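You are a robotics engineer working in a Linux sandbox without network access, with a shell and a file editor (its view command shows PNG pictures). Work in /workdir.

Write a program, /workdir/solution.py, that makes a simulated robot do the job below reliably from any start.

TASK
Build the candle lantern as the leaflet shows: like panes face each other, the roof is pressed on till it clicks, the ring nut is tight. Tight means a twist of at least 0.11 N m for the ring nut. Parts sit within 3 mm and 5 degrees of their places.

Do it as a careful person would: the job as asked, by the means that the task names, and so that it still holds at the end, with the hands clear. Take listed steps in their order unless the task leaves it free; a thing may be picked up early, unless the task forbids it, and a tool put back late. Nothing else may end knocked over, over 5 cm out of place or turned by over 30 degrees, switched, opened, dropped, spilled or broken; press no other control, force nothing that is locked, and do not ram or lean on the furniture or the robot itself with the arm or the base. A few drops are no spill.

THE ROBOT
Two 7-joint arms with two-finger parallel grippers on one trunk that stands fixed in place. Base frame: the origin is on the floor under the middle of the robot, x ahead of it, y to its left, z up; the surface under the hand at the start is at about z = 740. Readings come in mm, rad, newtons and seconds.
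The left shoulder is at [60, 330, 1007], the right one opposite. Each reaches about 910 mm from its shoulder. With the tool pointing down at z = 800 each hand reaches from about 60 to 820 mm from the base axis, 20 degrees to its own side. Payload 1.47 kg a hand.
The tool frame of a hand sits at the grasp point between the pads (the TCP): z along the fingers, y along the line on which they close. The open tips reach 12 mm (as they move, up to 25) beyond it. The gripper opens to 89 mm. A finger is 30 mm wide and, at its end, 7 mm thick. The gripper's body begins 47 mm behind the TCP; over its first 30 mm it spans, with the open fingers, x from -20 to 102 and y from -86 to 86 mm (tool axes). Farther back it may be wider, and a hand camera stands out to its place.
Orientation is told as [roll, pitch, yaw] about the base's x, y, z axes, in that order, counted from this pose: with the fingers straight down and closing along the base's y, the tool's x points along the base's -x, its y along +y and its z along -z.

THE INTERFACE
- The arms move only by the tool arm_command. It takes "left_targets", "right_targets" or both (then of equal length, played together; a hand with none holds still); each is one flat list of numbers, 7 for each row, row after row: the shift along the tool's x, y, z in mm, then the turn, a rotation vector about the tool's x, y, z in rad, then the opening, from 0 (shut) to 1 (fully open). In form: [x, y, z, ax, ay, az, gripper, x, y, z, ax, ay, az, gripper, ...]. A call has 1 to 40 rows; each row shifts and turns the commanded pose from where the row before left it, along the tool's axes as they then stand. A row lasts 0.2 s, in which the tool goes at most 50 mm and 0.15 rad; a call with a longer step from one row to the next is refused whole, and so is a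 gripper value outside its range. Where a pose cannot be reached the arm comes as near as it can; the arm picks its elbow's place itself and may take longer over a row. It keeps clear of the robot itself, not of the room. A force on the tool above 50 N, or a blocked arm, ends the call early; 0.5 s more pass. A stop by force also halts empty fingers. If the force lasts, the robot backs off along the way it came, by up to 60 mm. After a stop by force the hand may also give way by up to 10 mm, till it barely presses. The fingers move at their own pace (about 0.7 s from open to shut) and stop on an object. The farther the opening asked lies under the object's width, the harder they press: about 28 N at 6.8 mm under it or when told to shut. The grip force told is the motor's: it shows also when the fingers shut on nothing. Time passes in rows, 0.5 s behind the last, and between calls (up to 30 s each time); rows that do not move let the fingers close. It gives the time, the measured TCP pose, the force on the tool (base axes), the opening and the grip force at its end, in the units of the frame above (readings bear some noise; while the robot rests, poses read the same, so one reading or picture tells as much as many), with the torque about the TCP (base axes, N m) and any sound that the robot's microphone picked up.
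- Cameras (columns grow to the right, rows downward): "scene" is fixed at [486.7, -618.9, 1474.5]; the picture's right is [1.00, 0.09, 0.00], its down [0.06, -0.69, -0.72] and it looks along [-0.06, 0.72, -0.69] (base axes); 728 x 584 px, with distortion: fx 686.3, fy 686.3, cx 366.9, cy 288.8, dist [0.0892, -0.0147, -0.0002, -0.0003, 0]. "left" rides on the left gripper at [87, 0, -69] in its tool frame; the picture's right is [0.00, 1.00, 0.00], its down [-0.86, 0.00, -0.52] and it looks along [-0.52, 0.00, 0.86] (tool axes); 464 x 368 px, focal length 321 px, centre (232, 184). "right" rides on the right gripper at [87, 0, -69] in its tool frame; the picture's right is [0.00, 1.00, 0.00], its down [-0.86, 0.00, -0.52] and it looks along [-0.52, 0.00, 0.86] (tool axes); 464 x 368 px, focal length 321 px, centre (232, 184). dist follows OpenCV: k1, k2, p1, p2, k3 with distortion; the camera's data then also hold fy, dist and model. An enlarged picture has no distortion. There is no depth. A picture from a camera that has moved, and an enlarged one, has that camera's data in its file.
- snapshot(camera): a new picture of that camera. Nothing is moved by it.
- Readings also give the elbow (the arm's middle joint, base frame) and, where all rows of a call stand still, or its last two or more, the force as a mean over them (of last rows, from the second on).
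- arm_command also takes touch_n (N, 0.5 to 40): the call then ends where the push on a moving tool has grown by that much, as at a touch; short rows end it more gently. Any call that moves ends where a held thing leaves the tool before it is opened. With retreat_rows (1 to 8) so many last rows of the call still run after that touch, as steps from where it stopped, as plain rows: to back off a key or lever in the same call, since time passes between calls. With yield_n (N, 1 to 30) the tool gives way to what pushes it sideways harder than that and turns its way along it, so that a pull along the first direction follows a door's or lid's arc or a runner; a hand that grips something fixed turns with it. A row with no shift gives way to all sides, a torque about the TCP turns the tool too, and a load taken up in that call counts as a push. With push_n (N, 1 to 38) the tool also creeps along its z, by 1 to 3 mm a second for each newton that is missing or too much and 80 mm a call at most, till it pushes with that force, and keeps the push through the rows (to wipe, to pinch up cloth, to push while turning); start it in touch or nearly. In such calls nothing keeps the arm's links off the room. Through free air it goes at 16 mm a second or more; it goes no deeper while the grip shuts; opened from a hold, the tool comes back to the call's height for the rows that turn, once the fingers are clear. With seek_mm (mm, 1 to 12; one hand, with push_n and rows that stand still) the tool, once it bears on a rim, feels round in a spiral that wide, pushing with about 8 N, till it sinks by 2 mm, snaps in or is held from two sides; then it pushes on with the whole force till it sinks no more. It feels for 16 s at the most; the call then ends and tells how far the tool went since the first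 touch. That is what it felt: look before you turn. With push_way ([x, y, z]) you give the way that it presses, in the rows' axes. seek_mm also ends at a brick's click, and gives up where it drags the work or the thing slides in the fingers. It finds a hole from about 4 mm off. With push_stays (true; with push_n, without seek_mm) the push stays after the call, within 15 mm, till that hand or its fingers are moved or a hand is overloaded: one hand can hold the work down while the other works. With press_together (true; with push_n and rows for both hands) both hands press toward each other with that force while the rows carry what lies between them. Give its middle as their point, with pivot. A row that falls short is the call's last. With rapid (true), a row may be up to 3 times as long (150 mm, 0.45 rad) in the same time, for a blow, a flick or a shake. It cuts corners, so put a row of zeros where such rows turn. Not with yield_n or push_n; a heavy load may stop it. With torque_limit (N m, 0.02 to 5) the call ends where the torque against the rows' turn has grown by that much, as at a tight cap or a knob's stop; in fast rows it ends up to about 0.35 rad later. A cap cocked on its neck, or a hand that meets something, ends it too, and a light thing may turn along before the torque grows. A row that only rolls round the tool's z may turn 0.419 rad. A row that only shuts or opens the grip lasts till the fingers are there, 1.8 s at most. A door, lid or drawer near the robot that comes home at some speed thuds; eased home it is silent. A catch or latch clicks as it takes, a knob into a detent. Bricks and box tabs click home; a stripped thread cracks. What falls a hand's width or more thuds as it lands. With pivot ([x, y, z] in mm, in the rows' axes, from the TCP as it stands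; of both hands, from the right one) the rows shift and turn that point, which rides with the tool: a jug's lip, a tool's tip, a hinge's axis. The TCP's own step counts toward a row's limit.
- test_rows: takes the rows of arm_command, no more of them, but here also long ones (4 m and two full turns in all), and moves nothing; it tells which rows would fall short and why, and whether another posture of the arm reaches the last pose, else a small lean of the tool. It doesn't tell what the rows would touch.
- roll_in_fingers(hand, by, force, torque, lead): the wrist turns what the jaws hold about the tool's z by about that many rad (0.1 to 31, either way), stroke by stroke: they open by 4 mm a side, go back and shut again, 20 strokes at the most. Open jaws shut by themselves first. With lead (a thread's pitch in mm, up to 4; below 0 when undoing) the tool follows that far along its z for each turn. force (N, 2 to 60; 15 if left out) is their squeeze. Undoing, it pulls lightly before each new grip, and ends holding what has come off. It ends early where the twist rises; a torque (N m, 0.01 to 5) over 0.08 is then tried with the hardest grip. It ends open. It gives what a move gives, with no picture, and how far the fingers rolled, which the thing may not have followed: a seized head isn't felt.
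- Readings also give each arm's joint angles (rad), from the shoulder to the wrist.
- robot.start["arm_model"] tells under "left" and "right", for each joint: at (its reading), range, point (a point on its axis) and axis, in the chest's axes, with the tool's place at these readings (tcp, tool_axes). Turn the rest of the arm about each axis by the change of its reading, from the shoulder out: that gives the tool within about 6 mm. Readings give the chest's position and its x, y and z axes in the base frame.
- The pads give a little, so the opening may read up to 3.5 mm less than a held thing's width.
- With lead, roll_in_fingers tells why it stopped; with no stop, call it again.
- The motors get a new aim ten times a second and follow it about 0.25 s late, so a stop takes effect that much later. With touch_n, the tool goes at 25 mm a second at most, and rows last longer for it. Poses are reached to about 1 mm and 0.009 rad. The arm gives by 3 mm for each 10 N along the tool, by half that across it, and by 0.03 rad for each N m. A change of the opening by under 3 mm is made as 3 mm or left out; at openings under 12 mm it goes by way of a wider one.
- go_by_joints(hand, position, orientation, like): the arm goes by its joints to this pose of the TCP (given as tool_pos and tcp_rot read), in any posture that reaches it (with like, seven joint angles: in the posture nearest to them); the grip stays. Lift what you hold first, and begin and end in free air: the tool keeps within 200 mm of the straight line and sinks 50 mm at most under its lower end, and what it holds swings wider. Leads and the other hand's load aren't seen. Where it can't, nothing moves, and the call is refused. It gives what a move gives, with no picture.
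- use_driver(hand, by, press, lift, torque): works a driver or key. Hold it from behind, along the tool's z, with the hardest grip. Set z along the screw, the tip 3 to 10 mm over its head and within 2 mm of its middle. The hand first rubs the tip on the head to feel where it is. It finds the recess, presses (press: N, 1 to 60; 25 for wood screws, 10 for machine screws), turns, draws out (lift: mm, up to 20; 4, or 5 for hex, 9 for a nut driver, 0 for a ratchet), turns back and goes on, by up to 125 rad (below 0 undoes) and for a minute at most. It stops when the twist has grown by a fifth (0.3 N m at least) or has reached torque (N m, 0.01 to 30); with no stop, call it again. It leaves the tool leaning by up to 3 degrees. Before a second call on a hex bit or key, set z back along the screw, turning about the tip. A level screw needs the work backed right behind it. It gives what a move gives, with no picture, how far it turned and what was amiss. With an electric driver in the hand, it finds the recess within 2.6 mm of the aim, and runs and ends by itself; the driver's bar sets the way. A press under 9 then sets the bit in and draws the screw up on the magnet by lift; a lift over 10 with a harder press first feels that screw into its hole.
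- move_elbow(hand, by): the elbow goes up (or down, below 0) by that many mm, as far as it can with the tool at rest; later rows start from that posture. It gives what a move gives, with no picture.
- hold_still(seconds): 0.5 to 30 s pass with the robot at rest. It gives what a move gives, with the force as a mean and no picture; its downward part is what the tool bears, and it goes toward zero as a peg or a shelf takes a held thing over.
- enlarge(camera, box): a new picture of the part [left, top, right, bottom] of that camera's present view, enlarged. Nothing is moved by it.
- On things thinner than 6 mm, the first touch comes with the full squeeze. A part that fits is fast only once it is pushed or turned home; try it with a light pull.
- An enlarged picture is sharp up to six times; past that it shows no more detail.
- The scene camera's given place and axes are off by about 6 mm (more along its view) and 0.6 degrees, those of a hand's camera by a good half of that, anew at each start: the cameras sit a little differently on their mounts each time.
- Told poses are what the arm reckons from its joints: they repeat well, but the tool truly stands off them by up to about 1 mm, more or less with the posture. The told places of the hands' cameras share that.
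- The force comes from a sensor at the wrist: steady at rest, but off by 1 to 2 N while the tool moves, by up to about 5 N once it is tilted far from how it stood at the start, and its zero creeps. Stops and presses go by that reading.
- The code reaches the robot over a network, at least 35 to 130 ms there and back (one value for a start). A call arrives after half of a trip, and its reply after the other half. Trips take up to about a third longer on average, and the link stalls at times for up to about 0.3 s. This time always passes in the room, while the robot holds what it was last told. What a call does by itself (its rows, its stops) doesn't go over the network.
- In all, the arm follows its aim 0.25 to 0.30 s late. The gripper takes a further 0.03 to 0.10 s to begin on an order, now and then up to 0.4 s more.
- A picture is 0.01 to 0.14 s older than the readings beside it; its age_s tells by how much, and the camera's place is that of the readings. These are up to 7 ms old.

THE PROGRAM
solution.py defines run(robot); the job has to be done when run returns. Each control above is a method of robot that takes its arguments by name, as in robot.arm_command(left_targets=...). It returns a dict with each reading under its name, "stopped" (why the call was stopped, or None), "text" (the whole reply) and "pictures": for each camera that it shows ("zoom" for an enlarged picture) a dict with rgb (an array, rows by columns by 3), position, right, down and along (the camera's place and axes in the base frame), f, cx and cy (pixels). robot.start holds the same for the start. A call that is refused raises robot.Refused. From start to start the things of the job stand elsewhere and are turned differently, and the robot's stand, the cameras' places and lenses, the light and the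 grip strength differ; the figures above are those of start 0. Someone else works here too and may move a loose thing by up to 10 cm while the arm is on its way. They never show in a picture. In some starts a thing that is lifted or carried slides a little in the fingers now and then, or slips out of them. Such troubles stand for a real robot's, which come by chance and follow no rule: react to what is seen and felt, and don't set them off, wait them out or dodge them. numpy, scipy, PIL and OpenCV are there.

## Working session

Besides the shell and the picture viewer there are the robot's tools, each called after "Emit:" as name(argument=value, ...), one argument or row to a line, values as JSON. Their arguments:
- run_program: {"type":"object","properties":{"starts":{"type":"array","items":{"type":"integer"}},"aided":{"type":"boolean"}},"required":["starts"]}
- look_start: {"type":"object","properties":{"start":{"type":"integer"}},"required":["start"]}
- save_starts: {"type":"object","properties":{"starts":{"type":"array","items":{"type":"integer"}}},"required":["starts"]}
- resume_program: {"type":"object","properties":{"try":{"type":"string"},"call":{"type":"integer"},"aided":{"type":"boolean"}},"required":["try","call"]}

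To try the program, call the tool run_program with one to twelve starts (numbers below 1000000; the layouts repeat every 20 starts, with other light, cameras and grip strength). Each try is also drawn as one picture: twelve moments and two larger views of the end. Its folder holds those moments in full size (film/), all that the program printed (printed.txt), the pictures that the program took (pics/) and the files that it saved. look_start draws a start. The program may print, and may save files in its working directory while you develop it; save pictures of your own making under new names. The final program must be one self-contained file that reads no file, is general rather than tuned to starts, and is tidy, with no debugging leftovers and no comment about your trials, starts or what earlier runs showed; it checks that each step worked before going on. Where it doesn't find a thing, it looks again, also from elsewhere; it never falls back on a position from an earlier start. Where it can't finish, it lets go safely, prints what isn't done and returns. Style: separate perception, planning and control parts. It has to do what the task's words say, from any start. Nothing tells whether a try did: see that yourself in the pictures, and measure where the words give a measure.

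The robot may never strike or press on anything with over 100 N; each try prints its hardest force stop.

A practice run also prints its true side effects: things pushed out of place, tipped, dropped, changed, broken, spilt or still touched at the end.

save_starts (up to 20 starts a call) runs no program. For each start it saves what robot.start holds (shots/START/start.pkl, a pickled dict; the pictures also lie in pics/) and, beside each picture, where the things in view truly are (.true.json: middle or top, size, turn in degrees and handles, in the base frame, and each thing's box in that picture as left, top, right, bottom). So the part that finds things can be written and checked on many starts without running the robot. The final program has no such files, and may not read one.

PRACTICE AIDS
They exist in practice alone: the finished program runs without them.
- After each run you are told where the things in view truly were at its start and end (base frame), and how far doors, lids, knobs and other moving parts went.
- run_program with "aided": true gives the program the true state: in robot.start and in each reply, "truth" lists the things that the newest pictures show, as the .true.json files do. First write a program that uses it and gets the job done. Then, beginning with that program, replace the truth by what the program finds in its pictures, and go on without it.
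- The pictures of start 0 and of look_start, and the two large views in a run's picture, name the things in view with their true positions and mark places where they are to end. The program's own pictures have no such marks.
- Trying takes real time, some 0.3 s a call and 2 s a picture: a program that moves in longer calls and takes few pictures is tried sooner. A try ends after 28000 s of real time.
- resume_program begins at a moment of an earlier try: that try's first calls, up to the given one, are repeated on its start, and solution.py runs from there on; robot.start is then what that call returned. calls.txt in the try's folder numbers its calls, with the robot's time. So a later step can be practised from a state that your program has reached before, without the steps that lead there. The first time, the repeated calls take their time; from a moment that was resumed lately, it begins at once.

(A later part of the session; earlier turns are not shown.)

```bash
cd /workdir && cat src/g_job.py dev/dbg.py
```

```text
# ======================================================================================
# Control: getting about, looking round and handling parts
# ======================================================================================

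class Hands:
    """Both arms, and what they do with any part."""
    # x, y to the arm's own side, z, heading, lean and opening for wide pictures, in rounds
    VIEWS = [[(370, 330, 1120, 0.22, 0.26, 14.0), (370, 130, 1120, 0.0, 0.26, FULL_OPENING)],
             [(330, 430, 1100, 0.6, 0.1, FULL_OPENING), (480, 230, 1100, 0.0, 0.2, FULL_OPENING),
              (290, 120, 1080, -0.3, 0.3, FULL_OPENING)]]

    def __init__(self, link, bench):
        self.bench = bench
        self.arms = [Arm(link, hand) for hand in HANDS]

    @staticmethod
    def rest_pose(arm):
        return tool_pose((340, arm.side * 460, 1020), arm.side * 0.7, (0, 0.25, 0))

    def get_ready(self, arm):
        """Brings an arm to its rest and calibrates its camera on its own fingers."""
        outside = arm.aim[1, 3] - np.clip(arm.aim[1, 3], -480, 480)
        if outside:
            arm.play([shifted(arm.aim, -way * Y) for way in np.linspace(0, outside, 2 + int(abs(outside) / 40))])
        arm.swing(self.rest_pose(arm))
        shots = [(arm.eye.shoot(box), arm.width) for box in ((0, 215, 193, 368), (271, 215, 464, 368))]
        arm.grip(36.0)
        arm.grip(36.0)
        arm.eye.mount = calibrate(shots + [(arm.eye.shoot((116, 184, 348, 368)), arm.width)]).pose

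    def travel(self, arm, goal, opening=None):
        opening = arm.opening if opening is None else opening
        up, across, down = route(arm, goal, max(opening, arm.opening), self.bench.bodies())
        distance, angle = apart(up, across)
        if distance < 80 and angle < 0.3:
            return arm.move(up, across, down, step=30.0, opening=opening)
        if apart(arm.aim, up)[0] > 1:
            arm.move(up, step=30.0)
        arm.swing(across)
        if apart(across, down)[0] > 1 or opening != arm.opening:
            arm.move(down, step=30.0, opening=opening)

    def park(self, arm):
        if apart(arm.aim, self.rest_pose(arm))[0] > 20:
            self.travel(arm, self.rest_pose(arm))

    def make_way_for(self, arm):
        for other in self.arms:
            if other is not arm:
                self.park(other)

    def survey(self):
        """Looks the table over with both hands' cameras, and from further places while something is missing."""
        pictures = []
        for views in self.VIEWS:
            for arm in self.arms:
                self.make_way_for(arm)
                for x, y, z, heading, lean, opening in views:
                    self.travel(arm, tool_pose((x, arm.side * y, z), arm.side * heading, (0, lean, 0)), opening)
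                    pictures.append(arm.eye.look())
            if read_bench(pictures, self.bench):
                return

    @staticmethod
    def close_on(arm, thing, grasp, origin):
        hold = Hold(arm, thing.kind, grasp, inverse(arm.measured()) @ thing.pose, origin)
        arm.grip(max(grasp.width - 9, 0.0))
        if not hold.firm:
            raise Setback(f"the fingers closed to {arm.width:.1f} mm, not on the {thing.kind.name}")
        arm.hold = hold
        return hold

    @staticmethod
    def let_go(arm):
        arm.relax()
        arm.hold = None
        arm.grip(arm.width + 15)

    def take(self, arm, thing, index):
        """Measures a loose part from close by and closes on it with the grasp of that index."""
        grasp = grasp_for(thing)
        aside = 30 if thing.kind.solid is PANE and not thing.lying else 0
        view = grasps_of(thing)[index] @ LOOKING @ pose(aside * Y)
        self.travel(arm, view, FULL_OPENING if aside else max(grasp.opening, 55))
        fit = measure_thing(arm.eye, thing, self.bench.bodies(thing))
        if fit.quality < GOOD_FIT:
            raise Setback(f"the {thing.kind.name} is not seen where it was")
        thing.pose = fit.pose
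        tool = grasps_of(thing)[index]
        arm.move(shifted(tool, 50 * Z), opening=grasp.opening)
        if arm.feel(tool, 5.0, 5.0) and apart(arm.measured(), tool)[0] > 2.5:
            raise Setback(f"the fingers met something on their way to the {thing.kind.name}")
        hold = self.close_on(arm, thing, grasp, thing.pose)
        self.bench.loose.remove(thing)
        return hold

    def put_down(self, hold, at):
        arm, tool = hold.arm, hold.tool_for(at)
        self.travel(arm, shifted(tool, 45 * Z))
        if not arm.feel(shifted(tool, 6 * Z), 5.0, 4.0):
            arm.feel(shifted(tool, -12 * Z), 4.0, 1.0)
        self.let_go(arm)
        thing = Thing(hold.kind, at)
        self.bench.loose.append(thing)
        return thing

    def hand_over(self, hold, taker):
        """Passes a part that was picked up lying to the other hand, which then has it upright."""
        giver, grasp = hold.arm, GRASPS[hold.kind.solid]
        self.travel(giver, meeting_pose(giver))
        hold.measure()
        tool = taking_over(hold.kind, hold.pose)
        self.travel(taker, tool @ pose((0, 0, -70)), grasp.opening)
        if taker.feel(tool, 4.0, 5.0):
            raise Setback(f"the {taker.hand} hand met something on its way to take over the {hold.kind.name}")
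        taken = self.close_on(taker, Thing(hold.kind, hold.pose), grasp, None)
        giver.hold = None
        giver.grip(hold.grasp.opening)
        giver.move(giver.aim @ pose((0, 0, -60)))
        self.park(giver)
        return taken

    def clear(self):
        """Puts back what is still held and parks both hands, from wherever a step left them."""
        for arm in self.arms:
            arm.grip(arm.opening)
            if arm.hold and not arm.hold.firm:
                arm.hold = None
        for arm in sorted(self.arms, key=lambda arm: arm.hold is not None):
            if apart(arm.aim, self.rest_pose(arm))[0] > 20:
                arm.relax() if arm.hold else self.let_go(arm)
                arm.play(arm.trace([arm.aim @ pose((0, 0, -50))], 15.0, 0.1))
            if arm.hold:
                self.put_down(arm.hold, resting_place(self.arms, self.bench, arm.hold))
            self.park(arm)


# ======================================================================================
# Control: the job
# ======================================================================================

class Builder:
    TRIES = 4
    PITCH = 1.0
    TWIST = 0.22

    def __init__(self, robot):
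        self.link, self.bench = Link(robot), Bench()
        self.hands = Hands(self.link, self.bench)

    # ---- fetching a part

    def workable(self, plan):
        """Asks the robot whether its arms can follow a plan."""
        kind, pick = plan.thing.kind, grasps_of(plan.thing)[plan.grasp]
        place = self.bench.frame.pose @ plan.seat @ inverse(pose_in_hand(kind))
        self.hands.make_way_for(plan.picker)
        if not plan.picker.can_reach(pick @ LIFTED):
            return False
        self.hands.make_way_for(plan.builder)
        return all(plan.builder.can_reach(place @ step) for step in coming_in(kind))

    def choose(self, things):
        plans = sorted((entry for thing in things for entry in plans_for(self.hands.arms, self.bench, thing)),
                       key=lambda entry: -entry[0])
        return next((plan for _, plan in plans[:12] if self.workable(plan)), None)

    def fetch(self, name):
        """Gets a part of that name upright into a hand that reaches the frame. Returns the hold and its seat."""
        things = self.bench.loose_ones(name)
        if not things or not self.bench.frame:
            raise Setback(f"the {'frame' if things else name} is not found")
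        plan = self.choose(things)
        if plan is None and (things[0].lying or things[0].kind.solid is not PANE):
            relay = plan_relay(self.hands.arms, self.bench, things[0])
            if relay:
                arm, grasp, at = relay
                self.hands.make_way_for(arm)
                plan = self.choose([self.hands.put_down(self.hands.take(arm, things[0], grasp), at)])
        if plan is None:
            raise Setback(f"no hand can bring the {name} to the frame")
        hold = self.hands.take(plan.picker, plan.thing, plan.grasp)
        return (hold if plan.builder is plan.picker else self.hands.hand_over(hold, plan.builder)), plan.seat

    # ---- setting it in

    def tool_at(self, hold, seat, height):
        """The tool pose that has the part over its seat with its foot that high in the frame."""
        return hold.tool_for(self.bench.frame.pose @ shifted(seat, (height - seat[2, 3]) * Z))

    def excess(self, hold):
        """How far a held part stands above its home."""
        return (hold.pose - self.bench.frame.pose)[2, 3] - SEATS[hold.kind.solid].home

    def sight(self, hold, reach):
        """Measures the part in the fingers and the lantern below it. Returns how far the lantern was off."""
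        hold.measure()
        if hold.kind.solid in (COWL, NUT):
            fit = measure_stud(hold.arm.eye, self.bench)
        else:
            fit = measure_lantern(hold.arm.eye, self.bench, [(hold.kind.solid, hold.pose)], reach)
        if fit.quality < GOOD_FIT:
            raise Setback("the lantern is not seen where it was")
        distance, angle = apart(fit.pose, self.bench.frame.pose)
        self.bench.frame.pose = fit.pose
        return distance + 50 * angle

    def line_up(self, hold, seat):
        arm, solid = hold.arm, hold.kind.solid
        mouth, hover = SEATS[solid].mouth, hover_height(hold.kind)
        self.hands.travel(arm, self.tool_at(hold, seat, hover) @ stand_off(hold.kind))
        if self.sight(hold, 6.0) > 3 or hover > mouth + 40:
            arm.move(self.tool_at(hold, seat, mouth + 12) @ stand_off(hold.kind), step=20.0)
            self.sight(hold, 2.0)
        arm.pinpoint(self.tool_at(hold, seat, mouth + 7), hold.in_hand[:3, 3], 0.7 if solid in (PANE, ROOF) else 0.45)

    def lower(self, hold, seat):
        """Sinks a lined-up part, slowly at the mouth and near home, till it bears on something."""
        home, mouth = SEATS[hold.kind.solid]
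        for height, force, step in ((mouth - 6, 4.0, 1.0), (home + 8, 8.0, 4.0), (home - 12, 5.0, 1.0)):
            goal = self.tool_at(hold, seat, height)
            if goal[2, 3] < hold.arm.aim[2, 3] and hold.arm.feel(goal, force, step):
                return True
        return False

    def settle(self, hold):
        """Helps a loose-fitting part the last bit of its way. Tells whether it is home."""
        arm, solid = hold.arm, hold.kind.solid
        if solid is not COWL and 2.0 < self.excess(hold) < 85:
            arm.press(14.0)
            arm.relax()
        if solid is not PANE and self.excess(hold) > 2.6:
            arm.seek(8.0)
        return self.excess(hold) < (14.0 if solid is PANE else 2.6)

    def click_home(self, hold):
        """Presses the roof on till it is heard to snap."""
        def clicked():
            return any(word in sound for sound in self.link.sounds for word in ("snap", "click"))

        if self.excess(hold) < 6:
            hold.arm.press(43.0, until=clicked)
            hold.arm.press(15.0)
        return clicked()

    def catch_thread(self, hold, axis):
        """Gives the nut its first turn under a light push. Tells whether it has caught."""
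        arm = hold.arm
        arm.hold = None
        arm.press(3.0)
        arm.spin(4.0, axis, 0.14, self.PITCH)
        if not arm.held_down():
            arm.hold = hold
            return False
        arm.relax(1.0)
        return True

    def tighten(self, arm, axis):
        """Turns on in small steps while bearing down, so that the lantern stays put. Returns the twist reached."""
        arm.press(18.0)
        twists = [0.0]
        while len(twists) < 30 and min(twists[-2:]) < self.TWIST:
            arm.spin(0.03, axis, 0.015)
            twists.append(arm.load()[5])
        arm.relax()
        return min(twists[-2:])

    def screw_on(self, hold, missed_before):
        """Runs the nut down the stud by half turns, slowly near the end, and tightens it."""
        arm = hold.arm
        if missed_before:
            arm.seek(6.0)
        axis = hold.pose[:2, 3]
        if not self.catch_thread(hold, axis):
            return False
        stroke_end = arm.heading
        for stroke in range(26):
            if arm.heading < stroke_end + 0.3:
                arm.grip(46.0)
                arm.spin(-np.pi, axis, 0.14)
                arm.grip(0.0)
                if not hold.firm:
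                    raise Setback("the fingers did not close on the nut's ring")
            if arm.spin(arm.heading - stroke_end, axis, 0.12 if stroke < 9 else 0.05, self.PITCH, torque_limit=0.06):
                twist = self.tighten(arm, axis)
                if twist > 0.7 * self.TWIST:
                    hold.measure()
                    print(f"The ring nut is tightened to {twist:.2f} N m.", self.excess(hold), stroke)
                    return True
        raise Setback("the nut does not get tight")

    def set_in(self, hold, seat):
        """Builds a held part in; where it is blocked, lifts it, looks again and tries anew."""
        solid = hold.kind.solid
        for attempt in range(self.TRIES):
            self.line_up(hold, seat)
            self.link.sounds.clear()
            if self.lower(hold, seat) and (self.click_home(hold) if solid is ROOF else
                                           self.screw_on(hold, attempt > 0) if solid is NUT else self.settle(hold)):
                self.bench.built.append((hold.kind, seat))
                self.hands.let_go(hold.arm)
                return
            hold.arm.relax()
        raise Setback(f"the {hold.kind.name} does not go home")

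    # ---- the whole job

    def build(self):
        for arm in self.hands.arms:
            self.hands.get_ready(arm)
        self.hands.survey()
        setbacks = []
        while self.bench.wanted():
            try:
                self.set_in(*self.fetch(self.bench.wanted()[0]))
            except Setback as setback:
                setbacks.append(len(self.bench.built))
                if setbacks.count(setbacks[-1]) == self.TRIES:
                    raise
                print(f"Looking again, as {setback}.")
                self.hands.clear()
                self.hands.survey()


def run(robot):
    builder = Builder(robot)
    for step in (builder.build, builder.hands.clear):
        try:
            step()
        except Setback as setback:
            print(f"Stopped, as {setback}.")
    wanted = builder.bench.wanted()
    print(f"Not done: {', '.join(wanted)}." if wanted else "The lantern is built.")
import pickle as _pk, time as _time, sys as _sys
class Dbg:
    """development only: logs every call"""
    def __init__(s,r):
        s.r=r; s.start=r.start; s.Refused=r.Refused; s.f=open('log.txt','w'); s.n=0; s.last=r.start; s.arms=[]; s.truth=None
        _pk.dump({k:v for k,v in r.start.items() if k!='pictures'},open('start.pkl','wb'))
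        global LOG; LOG=s
    def say(s,*a): s.f.write('      # '+' '.join(str(x) for x in a)+'\n'); s.f.flush()
    def __getattr__(s,name):
        if name.startswith('_') or name in('k',): raise AttributeError(name)
        def f(**k):
            try: r=getattr(s.r,name)(**k)
            except s.Refused as e: s.say('REFUSED',name,str(e)[:200]); raise
            s.n+=1
            hs=[h for h in('left','right') if h+'_targets' in k or k.get('hand')==h]
            opt={a:b for a,b in k.items() if not a.endswith('_targets') and name!='go_by_joints'}
            if 'left_tool_pos' in r: s.last=r
            known=('stopped','text','t','truth','pictures','chest position','chest axes')
            extra={a:b for a,b in r.items() if a not in known and not a.startswith(('left_','right_','stopped in')) and 'allow' not in a and 'cx and cy' not in a and a!='taken'}
            line=f"{s.n} {r.get('t','')} {name} {opt if opt else ''}"
            for h in hs:
                line+=f" {h[0].upper()}x{len(k.get(h+'_targets',[]))//7}"
                if h+'_tool_pos' in r: line+=f" {r[h+'_tool_pos']} {r[h+'_tcp_rot']} F{r[h+'_contact_force']} T{r[h+'_ft_torque']} w{r[h+'_grip_width']}/{r[h+'_finger_force']} q{[round(v,1) for v in r[h+'_joint angles'][::2]]}"
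            for h,sg in(('left',1),('right',-1)):
                if h in hs and h+'_elbow' in r and sg*r[h+'_elbow'][1]>440: line+=f' ELBOW {r[h+"_elbow"][1]}'
            if r.get('stopped'): line+=f" STOP {r['stopped'].replace('the force on the tool changed by as much as was asked','touch').split('; the commanded')[0]}"
            if extra: line+=f" {extra}"
            s.f.write(line+'\n'); s.f.flush()
            if name in('snapshot','enlarge'):
                s.truth=r.get('truth')
                _pk.dump(dict(reading={a:b for a,b in s.last.items() if a not in('pictures','text','truth','arm_model')},truth=r.get('truth'),args=k,pic={a:b for a,b in list(r['pictures'].values())[0].items() if a!='rgb'}),open(f'p{s.n:03d}.pkl','wb'))
            return r
        return f
np.set_printoptions(precision=2,suppress=True,linewidth=200)
_run=run; _fit=fit_outlines
def _overlay(p,so,at0,at,hid):
    im=(255*(np.clip(p.rgb,0,255)/255)**.7).astype(np.uint8).copy()
    im[hid>0]=(im[hid>0]*.75+np.array([0,0,50])).astype(np.uint8)
    for a,c in ((at0,(255,0,255)),(at,(0,255,255))):
        for q in outline(p,so,a,hid)[1]: cv2.circle(im,(int(q[0]*16),int(q[1]*16)),8 if a is at0 else 12,c,-1,cv2.LINE_AA,4)
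    return im
def fit_outlines(sightings,at,colour,spread,reach,about=None,tolerance=0.35):
    f=_fit(sightings,at,colour,spread,reach,about,tolerance)
    if sightings[0][0].tint is not None:
        fr=_sys._getframe(1); who=fr.f_code.co_name
        if who=='fit': who='measure_in_hand'
        ab=pose(at[:3,3]) if about is None else about; d=inverse(ab)@f.pose@inverse(at)@ab
        LOG.say(f'fit {who} {colour} q{f.quality:.2f} n{f.count} d{d[:3,3]} r{np.degrees(turn_vector(d))} at{f.pose[:3,3]} yaw{np.degrees(yaw_of(f.pose)):.1f}')
        im=np.hstack([_overlay(p,so,at,f.pose,h) for p,so,h in sightings[:4]])
        cv2.putText(im,f'{LOG.n} {who[8:]} q{f.quality:.2f}',(4,16),0,.55,(255,255,0),1,cv2.LINE_AA); LOG.k=LOG.__dict__.get('k',0)+1
        cv2.imwrite(f'fit_{LOG.n:04d}_{LOG.k:03d}.jpg',im[:,:,::-1],[1,85])
    return f
def _wrap(cls,name,after=None,before=None):
    old=getattr(cls,name)
    def new(*a,**k):
        if before: before(*a,**k)
        r=old(*a,**k)
        if after: after(r,*a,**k)
        return r
    setattr(cls,name,new)
def _true(kind,near):
    key={'orange pane':'orange','green pane':'green'}.get(kind.name,kind.name)
    T=[t for t in LOG.truth or [] if key in t['name']]
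    return min(T,key=lambda t:np.linalg.norm(t['centre']-near)) if T else None
def _measured(r,h):
    nom=h.__dict__.setdefault('first',h._before); tool=h.arm.measured(); mid=h.kind.solid.middle
    s=f'HELD {h.kind.name} est d{(carry(h.in_hand,mid)-carry(nom,mid)).round(1)} r{np.degrees(turn_vector(h.in_hand[:3,:3]@nom[:3,:3].T)).round(1)}'
    t=_true(h.kind,carry(h.pose,mid))
    if t: s+=f" | true d{(carry(inverse(tool),t['centre'])-carry(nom,mid)).round(1)} tilt {t['tilt']} yaw {np.degrees(wrap(np.radians(t['yaw'])-yaw_of(tool@nom),np.pi/2)):.0f}"
    LOG.say(s)
_wrap(Hold,'measure',_measured,lambda h:setattr(h,'_before',h.in_hand.copy()))
def _state(b):
    return dict(n=LOG.n,frame=b.bench.frame and b.bench.frame.pose,rack=b.bench.rack and b.bench.rack.pose,leaflet=b.bench.leaflet and (b.bench.leaflet[0].pieces,b.bench.leaflet[1]),loose=[(t.kind.name,t.pose) for t in b.bench.loose],
        built=[(k.name,s) for k,s in b.bench.built],table=b.bench.table,arms=[dict(aim=a.aim,heading=a.heading,opening=a.opening,mount=a.eye.mount,tint=a.eye.tint,lens={k:v for k,v in a.eye.lens.items() if k!='rgb'}) for a in b.hands.arms])
def _fetching(b,name):
    LOG.say('=====',name,'cpu',round(_time.process_time())); _pk.dump(_state(b),open(f'state{LOG.n:04d}.pk','wb'))
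_wrap(Builder,'fetch',None,_fetching)
def _chosen(r,b,things):
    if r is None: return LOG.say('PLAN none')
    a=r.picker; g=grasps_of(r.thing)[r.grasp]; p=b.bench.frame.pose@r.seat@inverse(pose_in_hand(r.thing.kind))
    LOG.say(f'PLAN {r.thing.kind.name} {a.hand}>{r.builder.hand} wound {a.wrist_turn(g):.1f}/{r.builder.wrist_turn(p):.1f} room {clearance(carry(g,hand_cloud(grasp_for(r.thing).opening)),b.bench.bodies(r.thing)):.0f}/{clearance(carry(p,hand_cloud(GRASPS[r.thing.kind.solid].opening)),b.bench.surroundings(r.thing)):.0f}')
_wrap(Builder,'choose',_chosen)
for _n in('lower','settle','click_home','catch_thread'):
    _wrap(Builder,_n,(lambda n:lambda r,b,h,*a:LOG.say(f'STEP {n} {h.kind.name} {r} excess {b.excess(h):.1f} xy {(inverse(b.bench.frame.pose@a[0])@h.pose)[:2,3].round(1) if n=="lower" else ""} load {h.arm.load()}'))(_n))
_wrap(Builder,'tighten',lambda r,b,*a:LOG.say('STEP tighten',round(r,2)))
_wrap(Arm,'seek',lambda r,a,f:LOG.say('STEP seek'))
_wrap(Hands,'survey',lambda r,h:LOG.say('SURVEY',h.bench.frame and h.bench.frame.middle.round(0),bool(h.bench.rack),bool(h.bench.leaflet),[(t.kind.name,*t.middle.round(0).astype(int).tolist()) for t in h.bench.loose]))
_print=print
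def print(*a,**k): _print(f'[{LOG.n}]',*a,**k); LOG.say('PRINT',*a)
def run(robot):
    import traceback
    try: _run(Dbg(robot))
    except Exception:
        t=traceback.format_exc(); open('error.txt','w').write(t); t=t.strip().split('\n'); m=[l.strip()[-40:] for l in t if l.startswith('  File')][-3:]; print(m,t[-1][-150:])
        for h in HANDS+('scene',): LOG.snapshot(camera=h)
```

```bash
cd /workdir && cat src/d_bench.py
```

```text
# ======================================================================================
# Perception: the hands' cameras, and what is known to stand where
# ======================================================================================

GOOD_FIT = 0.55


class Eye:
    """The camera on one hand."""

    def __init__(self, link, arm):
        self.link, self.arm = link, arm
        self.lens = link.robot.start["pictures"][arm.hand]
        self.mount, self.tint = CAMERA_MOUNT, None

    def shoot(self, box=None):
        if box is None:
            return self.link.call("snapshot", camera=self.arm.hand)["pictures"][self.arm.hand]
        return self.link.call("enlarge", camera=self.arm.hand, box=[int(edge) for edge in box])["pictures"]["zoom"]

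    def look(self, box=None):
        shot = self.shoot(box)
        left, _, right = np.linalg.svd(np.column_stack([shot["right"], shot["down"], shot["along"]]))
        tool = pose(self.arm.read("tool_pos"), left @ right @ CAMERA_MOUNT[:3, :3].T)
        if self.tint is None:
            self.tint = commonest_tint(shot["rgb"].astype(np.float32))
        return Picture(shot, tool, self.mount, self.arm.width, self.tint)

    def look_at(self, solid, at, margin):
        """An enlarged picture of a shape with `margin` mm round it."""
        seen = carry(inverse(self.arm.measured() @ self.mount), carry(at, solid.points))
        scales = self.lens["f"] / np.maximum(seen[:, 2:], 20.0)
        pixels = seen[:, :2] * scales + (self.lens["cx"], self.lens["cy"])
        low = np.clip((pixels - margin * scales).min(0), 0, PICTURE_SIZE)
        high = np.clip((pixels + margin * scales).max(0), 0, PICTURE_SIZE)
        size = PICTURE_SIZE * np.clip(((high - low) / PICTURE_SIZE).max(), 1 / 6, 1)
        corner = np.clip((low + high - size) / 2, 0, PICTURE_SIZE - size)
        return self.look(None if size[0] > 420 else [*corner, *(corner + size)])


class Thing:
    def __init__(self, kind, at):
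        self.kind, self.pose = kind, at

    @property
    def body(self):
        return self.kind.solid, self.pose

    @property
    def middle(self):
        return carry(self.pose, self.kind.solid.middle)

    @property
    def lying(self):
        return tilt_of(self.pose) > 0.8


class Bench:
    """The frame with the parts built into it, the loose parts, the rack and the leaflet."""

    def __init__(self):
        self.frame = self.rack = self.leaflet = None
        self.loose = []
        self.built = []
        self.table = np.zeros((0, 2))

    def wanted(self):
        """Names of the parts still to be built in."""
        return ORDER[len(self.built):]

    def lantern(self):
        """The frame and its parts as (solid, pose) pairs."""
        if self.frame is None:
            return []
        parts = [(kind.solid, self.frame.pose @ seat) for kind, seat in self.built]
        return [self.frame.body] + parts + [(STUD, at) for solid, at in parts if solid is ROOF]

    def shell(self):
        """The lantern's dark outer shape as it now is."""
        roof = [carry(seat, piece) for kind, seat in self.built if kind.solid is ROOF for piece in ROOF.pieces]
        return Solid(FRAME.pieces + roof + [loft(square(47, 12), square(47, 104))]) if roof else FRAME

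    def surroundings(self, *without):
        """All but the lantern, as (solid, pose) pairs."""
        things = [thing for thing in self.loose + [self.rack] if thing and thing not in without]
        return [thing.body for thing in things] + ([self.leaflet] if self.leaflet else [])

    def bodies(self, *without):
        return self.lantern() + self.surroundings(*without)

    def loose_ones(self, name):
        return [thing for thing in self.loose if thing.kind.name == name]


def cover(picture, bodies):
    """What the fingers and the given (solid, pose) pairs take up in a picture."""
    mask = np.zeros(picture.shape, np.uint8)
    for solid, at in bodies:
        mask |= picture.silhouette(solid, at)
    return picture.hidden | cv2.dilate(mask, disc(1 + picture.focal / 200))


def in_front_of(picture, body, bodies):
    """Those of the bodies that stand nearer to the camera than the given one."""
    def distance(solid, at):
        return np.linalg.norm((carry(at, solid.middle) - picture.camera[:3, 3])[:2])
    return [other for other in bodies if distance(*other) < distance(*body)]


def find_things(pictures, kinds, known):
    """The best places for the kinds such that no two share a place, nor one of the `known` bodies'."""
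    areas = [search_area(picture) for picture in pictures]

    def overlap(a, b):
        return any(solid.distance(carry(inverse(at) @ other_at, [other.middle]))[0] < 3
                   for (solid, at), (other, other_at) in ((a, b), (b, a)))

    choices = []
    for kind in kinds:
        candidates = []
        for score, at in search(pictures, kind.solid, kind.colour, kind.rest, kind.symmetry, areas):
            taken = known + [thing.body for _, thing in candidates]
            if score > 0.3 and len(candidates) < 3 and not any(overlap((kind.solid, at), body) for body in taken):
                candidates.append((score, Thing(kind, at)))
        choices.append(candidates + [(0.0, None)])
    things = [thing for candidates in choices for _, thing in candidates if thing]
    clashes = {pair for pair in itertools.combinations(things, 2) if overlap(pair[0].body, pair[1].body)}
    best = max((choice for choice in itertools.product(*choices)
                if clashes.isdisjoint(itertools.combinations([thing for _, thing in choice], 2))),
               key=lambda choice: sum(score for score, _ in choice))
    return {thing.kind.name: thing for _, thing in best if thing}


def lantern_in_place(pictures, bench):
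    """Whether wide pictures show the lantern where it was last measured."""
    sightings = [(picture, bench.shell(), picture.hidden) for picture in pictures]
    fit = fit_outlines(sightings, bench.frame.pose, "dark", (3, 3, 1, 0, 0, 0.05), 4.0, tolerance=1.5)
    return fit.quality > 0.5 and apart(fit.pose, bench.frame.pose)[0] < 6


def read_bench(pictures, bench):
    """Finds everything anew in wide pictures of the table. Tells whether nothing is missing."""
    wanted = bench.wanted()
    kinds = [KINDS[name] for name in ["rack"] + wanted if KINDS[name].solid is not PANE]
    standing = bench.frame is not None and lantern_in_place(pictures, bench)
    found = find_things(pictures, kinds + ([] if standing else [KINDS["frame"]._replace(solid=bench.shell())]),
                        bench.lantern() if standing else [])
    frame, bench.rack = found.pop("frame", None), found.pop("rack", None)
    if frame:
        turned = 0.0 if bench.frame is None else yaw_of(bench.frame.pose) - yaw_of(frame.pose)
        bench.frame = Thing(KINDS["frame"], frame.pose @ upright(0, 0, 0, turned - wrap(turned, np.pi / 2)))
    panes = panes_in_rack(pictures, bench.rack.pose) if bench.rack else []
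    bench.loose = list(found.values()) + [Thing(KINDS[f"{colour} pane"], at) for colour, at in panes]
    bench.leaflet = bench.leaflet or find_leaflet(pictures)
    things = [thing for thing in bench.loose + [bench.frame, bench.rack] if thing]
    bench.table = np.vstack([bench.table] + [carry(thing.pose, thing.kind.solid.points)[:, :2] for thing in things])
    return bool((standing or frame) and bench.rack) and sorted(thing.kind.name for thing in bench.loose) == sorted(wanted)


def measure_thing(eye, thing, others):
    """Fits a part in a close picture of the place where it is expected."""
    solid, colour = thing.kind.solid, thing.kind.colour
    picture = eye.look_at(solid, thing.pose, 14)
    score, at = slide_into_place(picture, picture.likeness(colour), solid, thing.pose, 9)
    if score < 0.25:
        return Fit(thing.pose, 0.0, 0)
    in_slot = [(Solid([block(-44, 44, -4, 4, -2, 20)]), at)] if solid is PANE and not thing.lying else []
    hidden = cover(picture, in_front_of(picture, thing.body, others) + in_slot)
    spread = (5, 5, 0.7, 0, 0, 0.15 if thing.kind.symmetry or thing.lying else 0)
    return fit_outlines([(picture, solid, hidden)], at, colour, spread, 3.0, about=pose(carry(at, solid.middle)))


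def measure_pane_in_hand(eye, kind, in_hand):
    """A held pane is seen edge-on, as a stripe; where that ends tells how far the pane has slid down."""
    heights = np.arange(-45, 30, 0.5)
    lines = [np.column_stack([np.full(len(heights), -40.5), np.full(len(heights), y), heights]) for y in (0, -4, 4)]
    picture = eye.look_at(Solid(lines), eye.arm.measured() @ in_hand, 4)
    contrast = picture.contrast(kind.colour)
    spots = np.array([picture.project(carry(picture.tool @ in_hand, line)) for line in lines], np.float32)
    middle, left, right = cv2.remap(contrast, spots[..., 0], spots[..., 1], cv2.INTER_LINEAR, borderMode=cv2.BORDER_REPLICATE)
    stripe = np.clip(middle - (left + right) / 2, 0, 0.4) / 0.4
    score, end = max((stripe[(heights > end) & (heights < end + 12)].mean() - stripe[heights < end].mean(), end)
                     for end in heights[16:-24])
    drop = 3.0 - end
    return Fit(shifted(in_hand, drop * Z) if abs(drop) > 2.5 else in_hand, score, len(heights))


def measure_in_hand(eye, kind, in_hand):
    """Fits a held part, which may have slid or turned between the pads. The pose is in the tool frame."""
    if kind.solid is PANE:
        return measure_pane_in_hand(eye, kind, in_hand)
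    picture = eye.look_at(kind.solid, eye.arm.measured() @ in_hand, 14)
    spread = (1, 0.1, 3, 0, 0.02, 0.05 if kind.solid is ROOF else 0)

    def fit(down, tilt):
        start = picture.tool @ pose(down * Z, turn(tilt * Y)) @ in_hand
        return fit_outlines([(picture, kind.solid, picture.hidden)], start, kind.colour, spread, 3.0, about=picture.tool)

    best = fit(0, 0)
    if best.quality < 0.75:
        best = max([best] + [fit(down, tilt) for down in (0, 5, 10) for tilt in (-0.07, 0, 0.07)], key=lambda fit: fit.quality)
    return best._replace(pose=inverse(picture.tool) @ best.pose)


def measure_lantern(eye, bench, held, reach):
    """Fits the outline of the frame, and of the roof once that is on, past the `held` bodies."""
    frame, solid = bench.frame.pose, bench.shell()
    picture = eye.look_at(solid, frame, 10 + reach)
    parts = [(kind.solid, frame @ seat) for kind, seat in bench.built if kind.solid not in (PANE, ROOF)]
    hidden = cover(picture, held + parts + in_front_of(picture, bench.frame.body, bench.surroundings()))
    return fit_outlines([(picture, solid, hidden)], frame, "dark", (reach, reach, 0.7, 0, 0, reach / 50), reach)


def measure_stud(eye, bench):
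    """Places the lantern by the roof's stud, seen from nearly straight above, where its height hardly matters."""
    kind, seat = bench.built[-1]
    frame = bench.frame.pose
    stud = Solid([lathe((3, 156 if kind.solid is ROOF else 168), (3, 175.2), (2.3, 176), sides=20)])
    picture = eye.look_at(stud, frame, 12 if kind.solid is ROOF else 30)
    if kind.solid is ROOF:
        _, frame = slide_into_place(picture, picture.likeness("brass"), stud, frame, 9)
        return fit_outlines([(picture, stud, picture.hidden)], frame, "brass", (3, 3, 0, 0, 0, 0), 1.5)
    _, cowl = slide_into_place(picture, picture.likeness(kind.colour), COWL, frame @ seat, 9)
    rough = fit_outlines([(picture, COWL, picture.hidden)], cowl, kind.colour, (3, 3, 1.5, 0, 0, 0), 3.0)
    under_cowl = rough.pose @ inverse(seat)
    fine = fit_outlines([(picture, stud, picture.hidden)], under_cowl, "brass", (0.8, 0.8, 0, 0, 0, 0), 1.2)
    found = fine.pose if fine.quality > GOOD_FIT else under_cowl
    return rough._replace(pose=shifted(frame, (found - frame)[:3, 3] * (1, 1, 0)))
```

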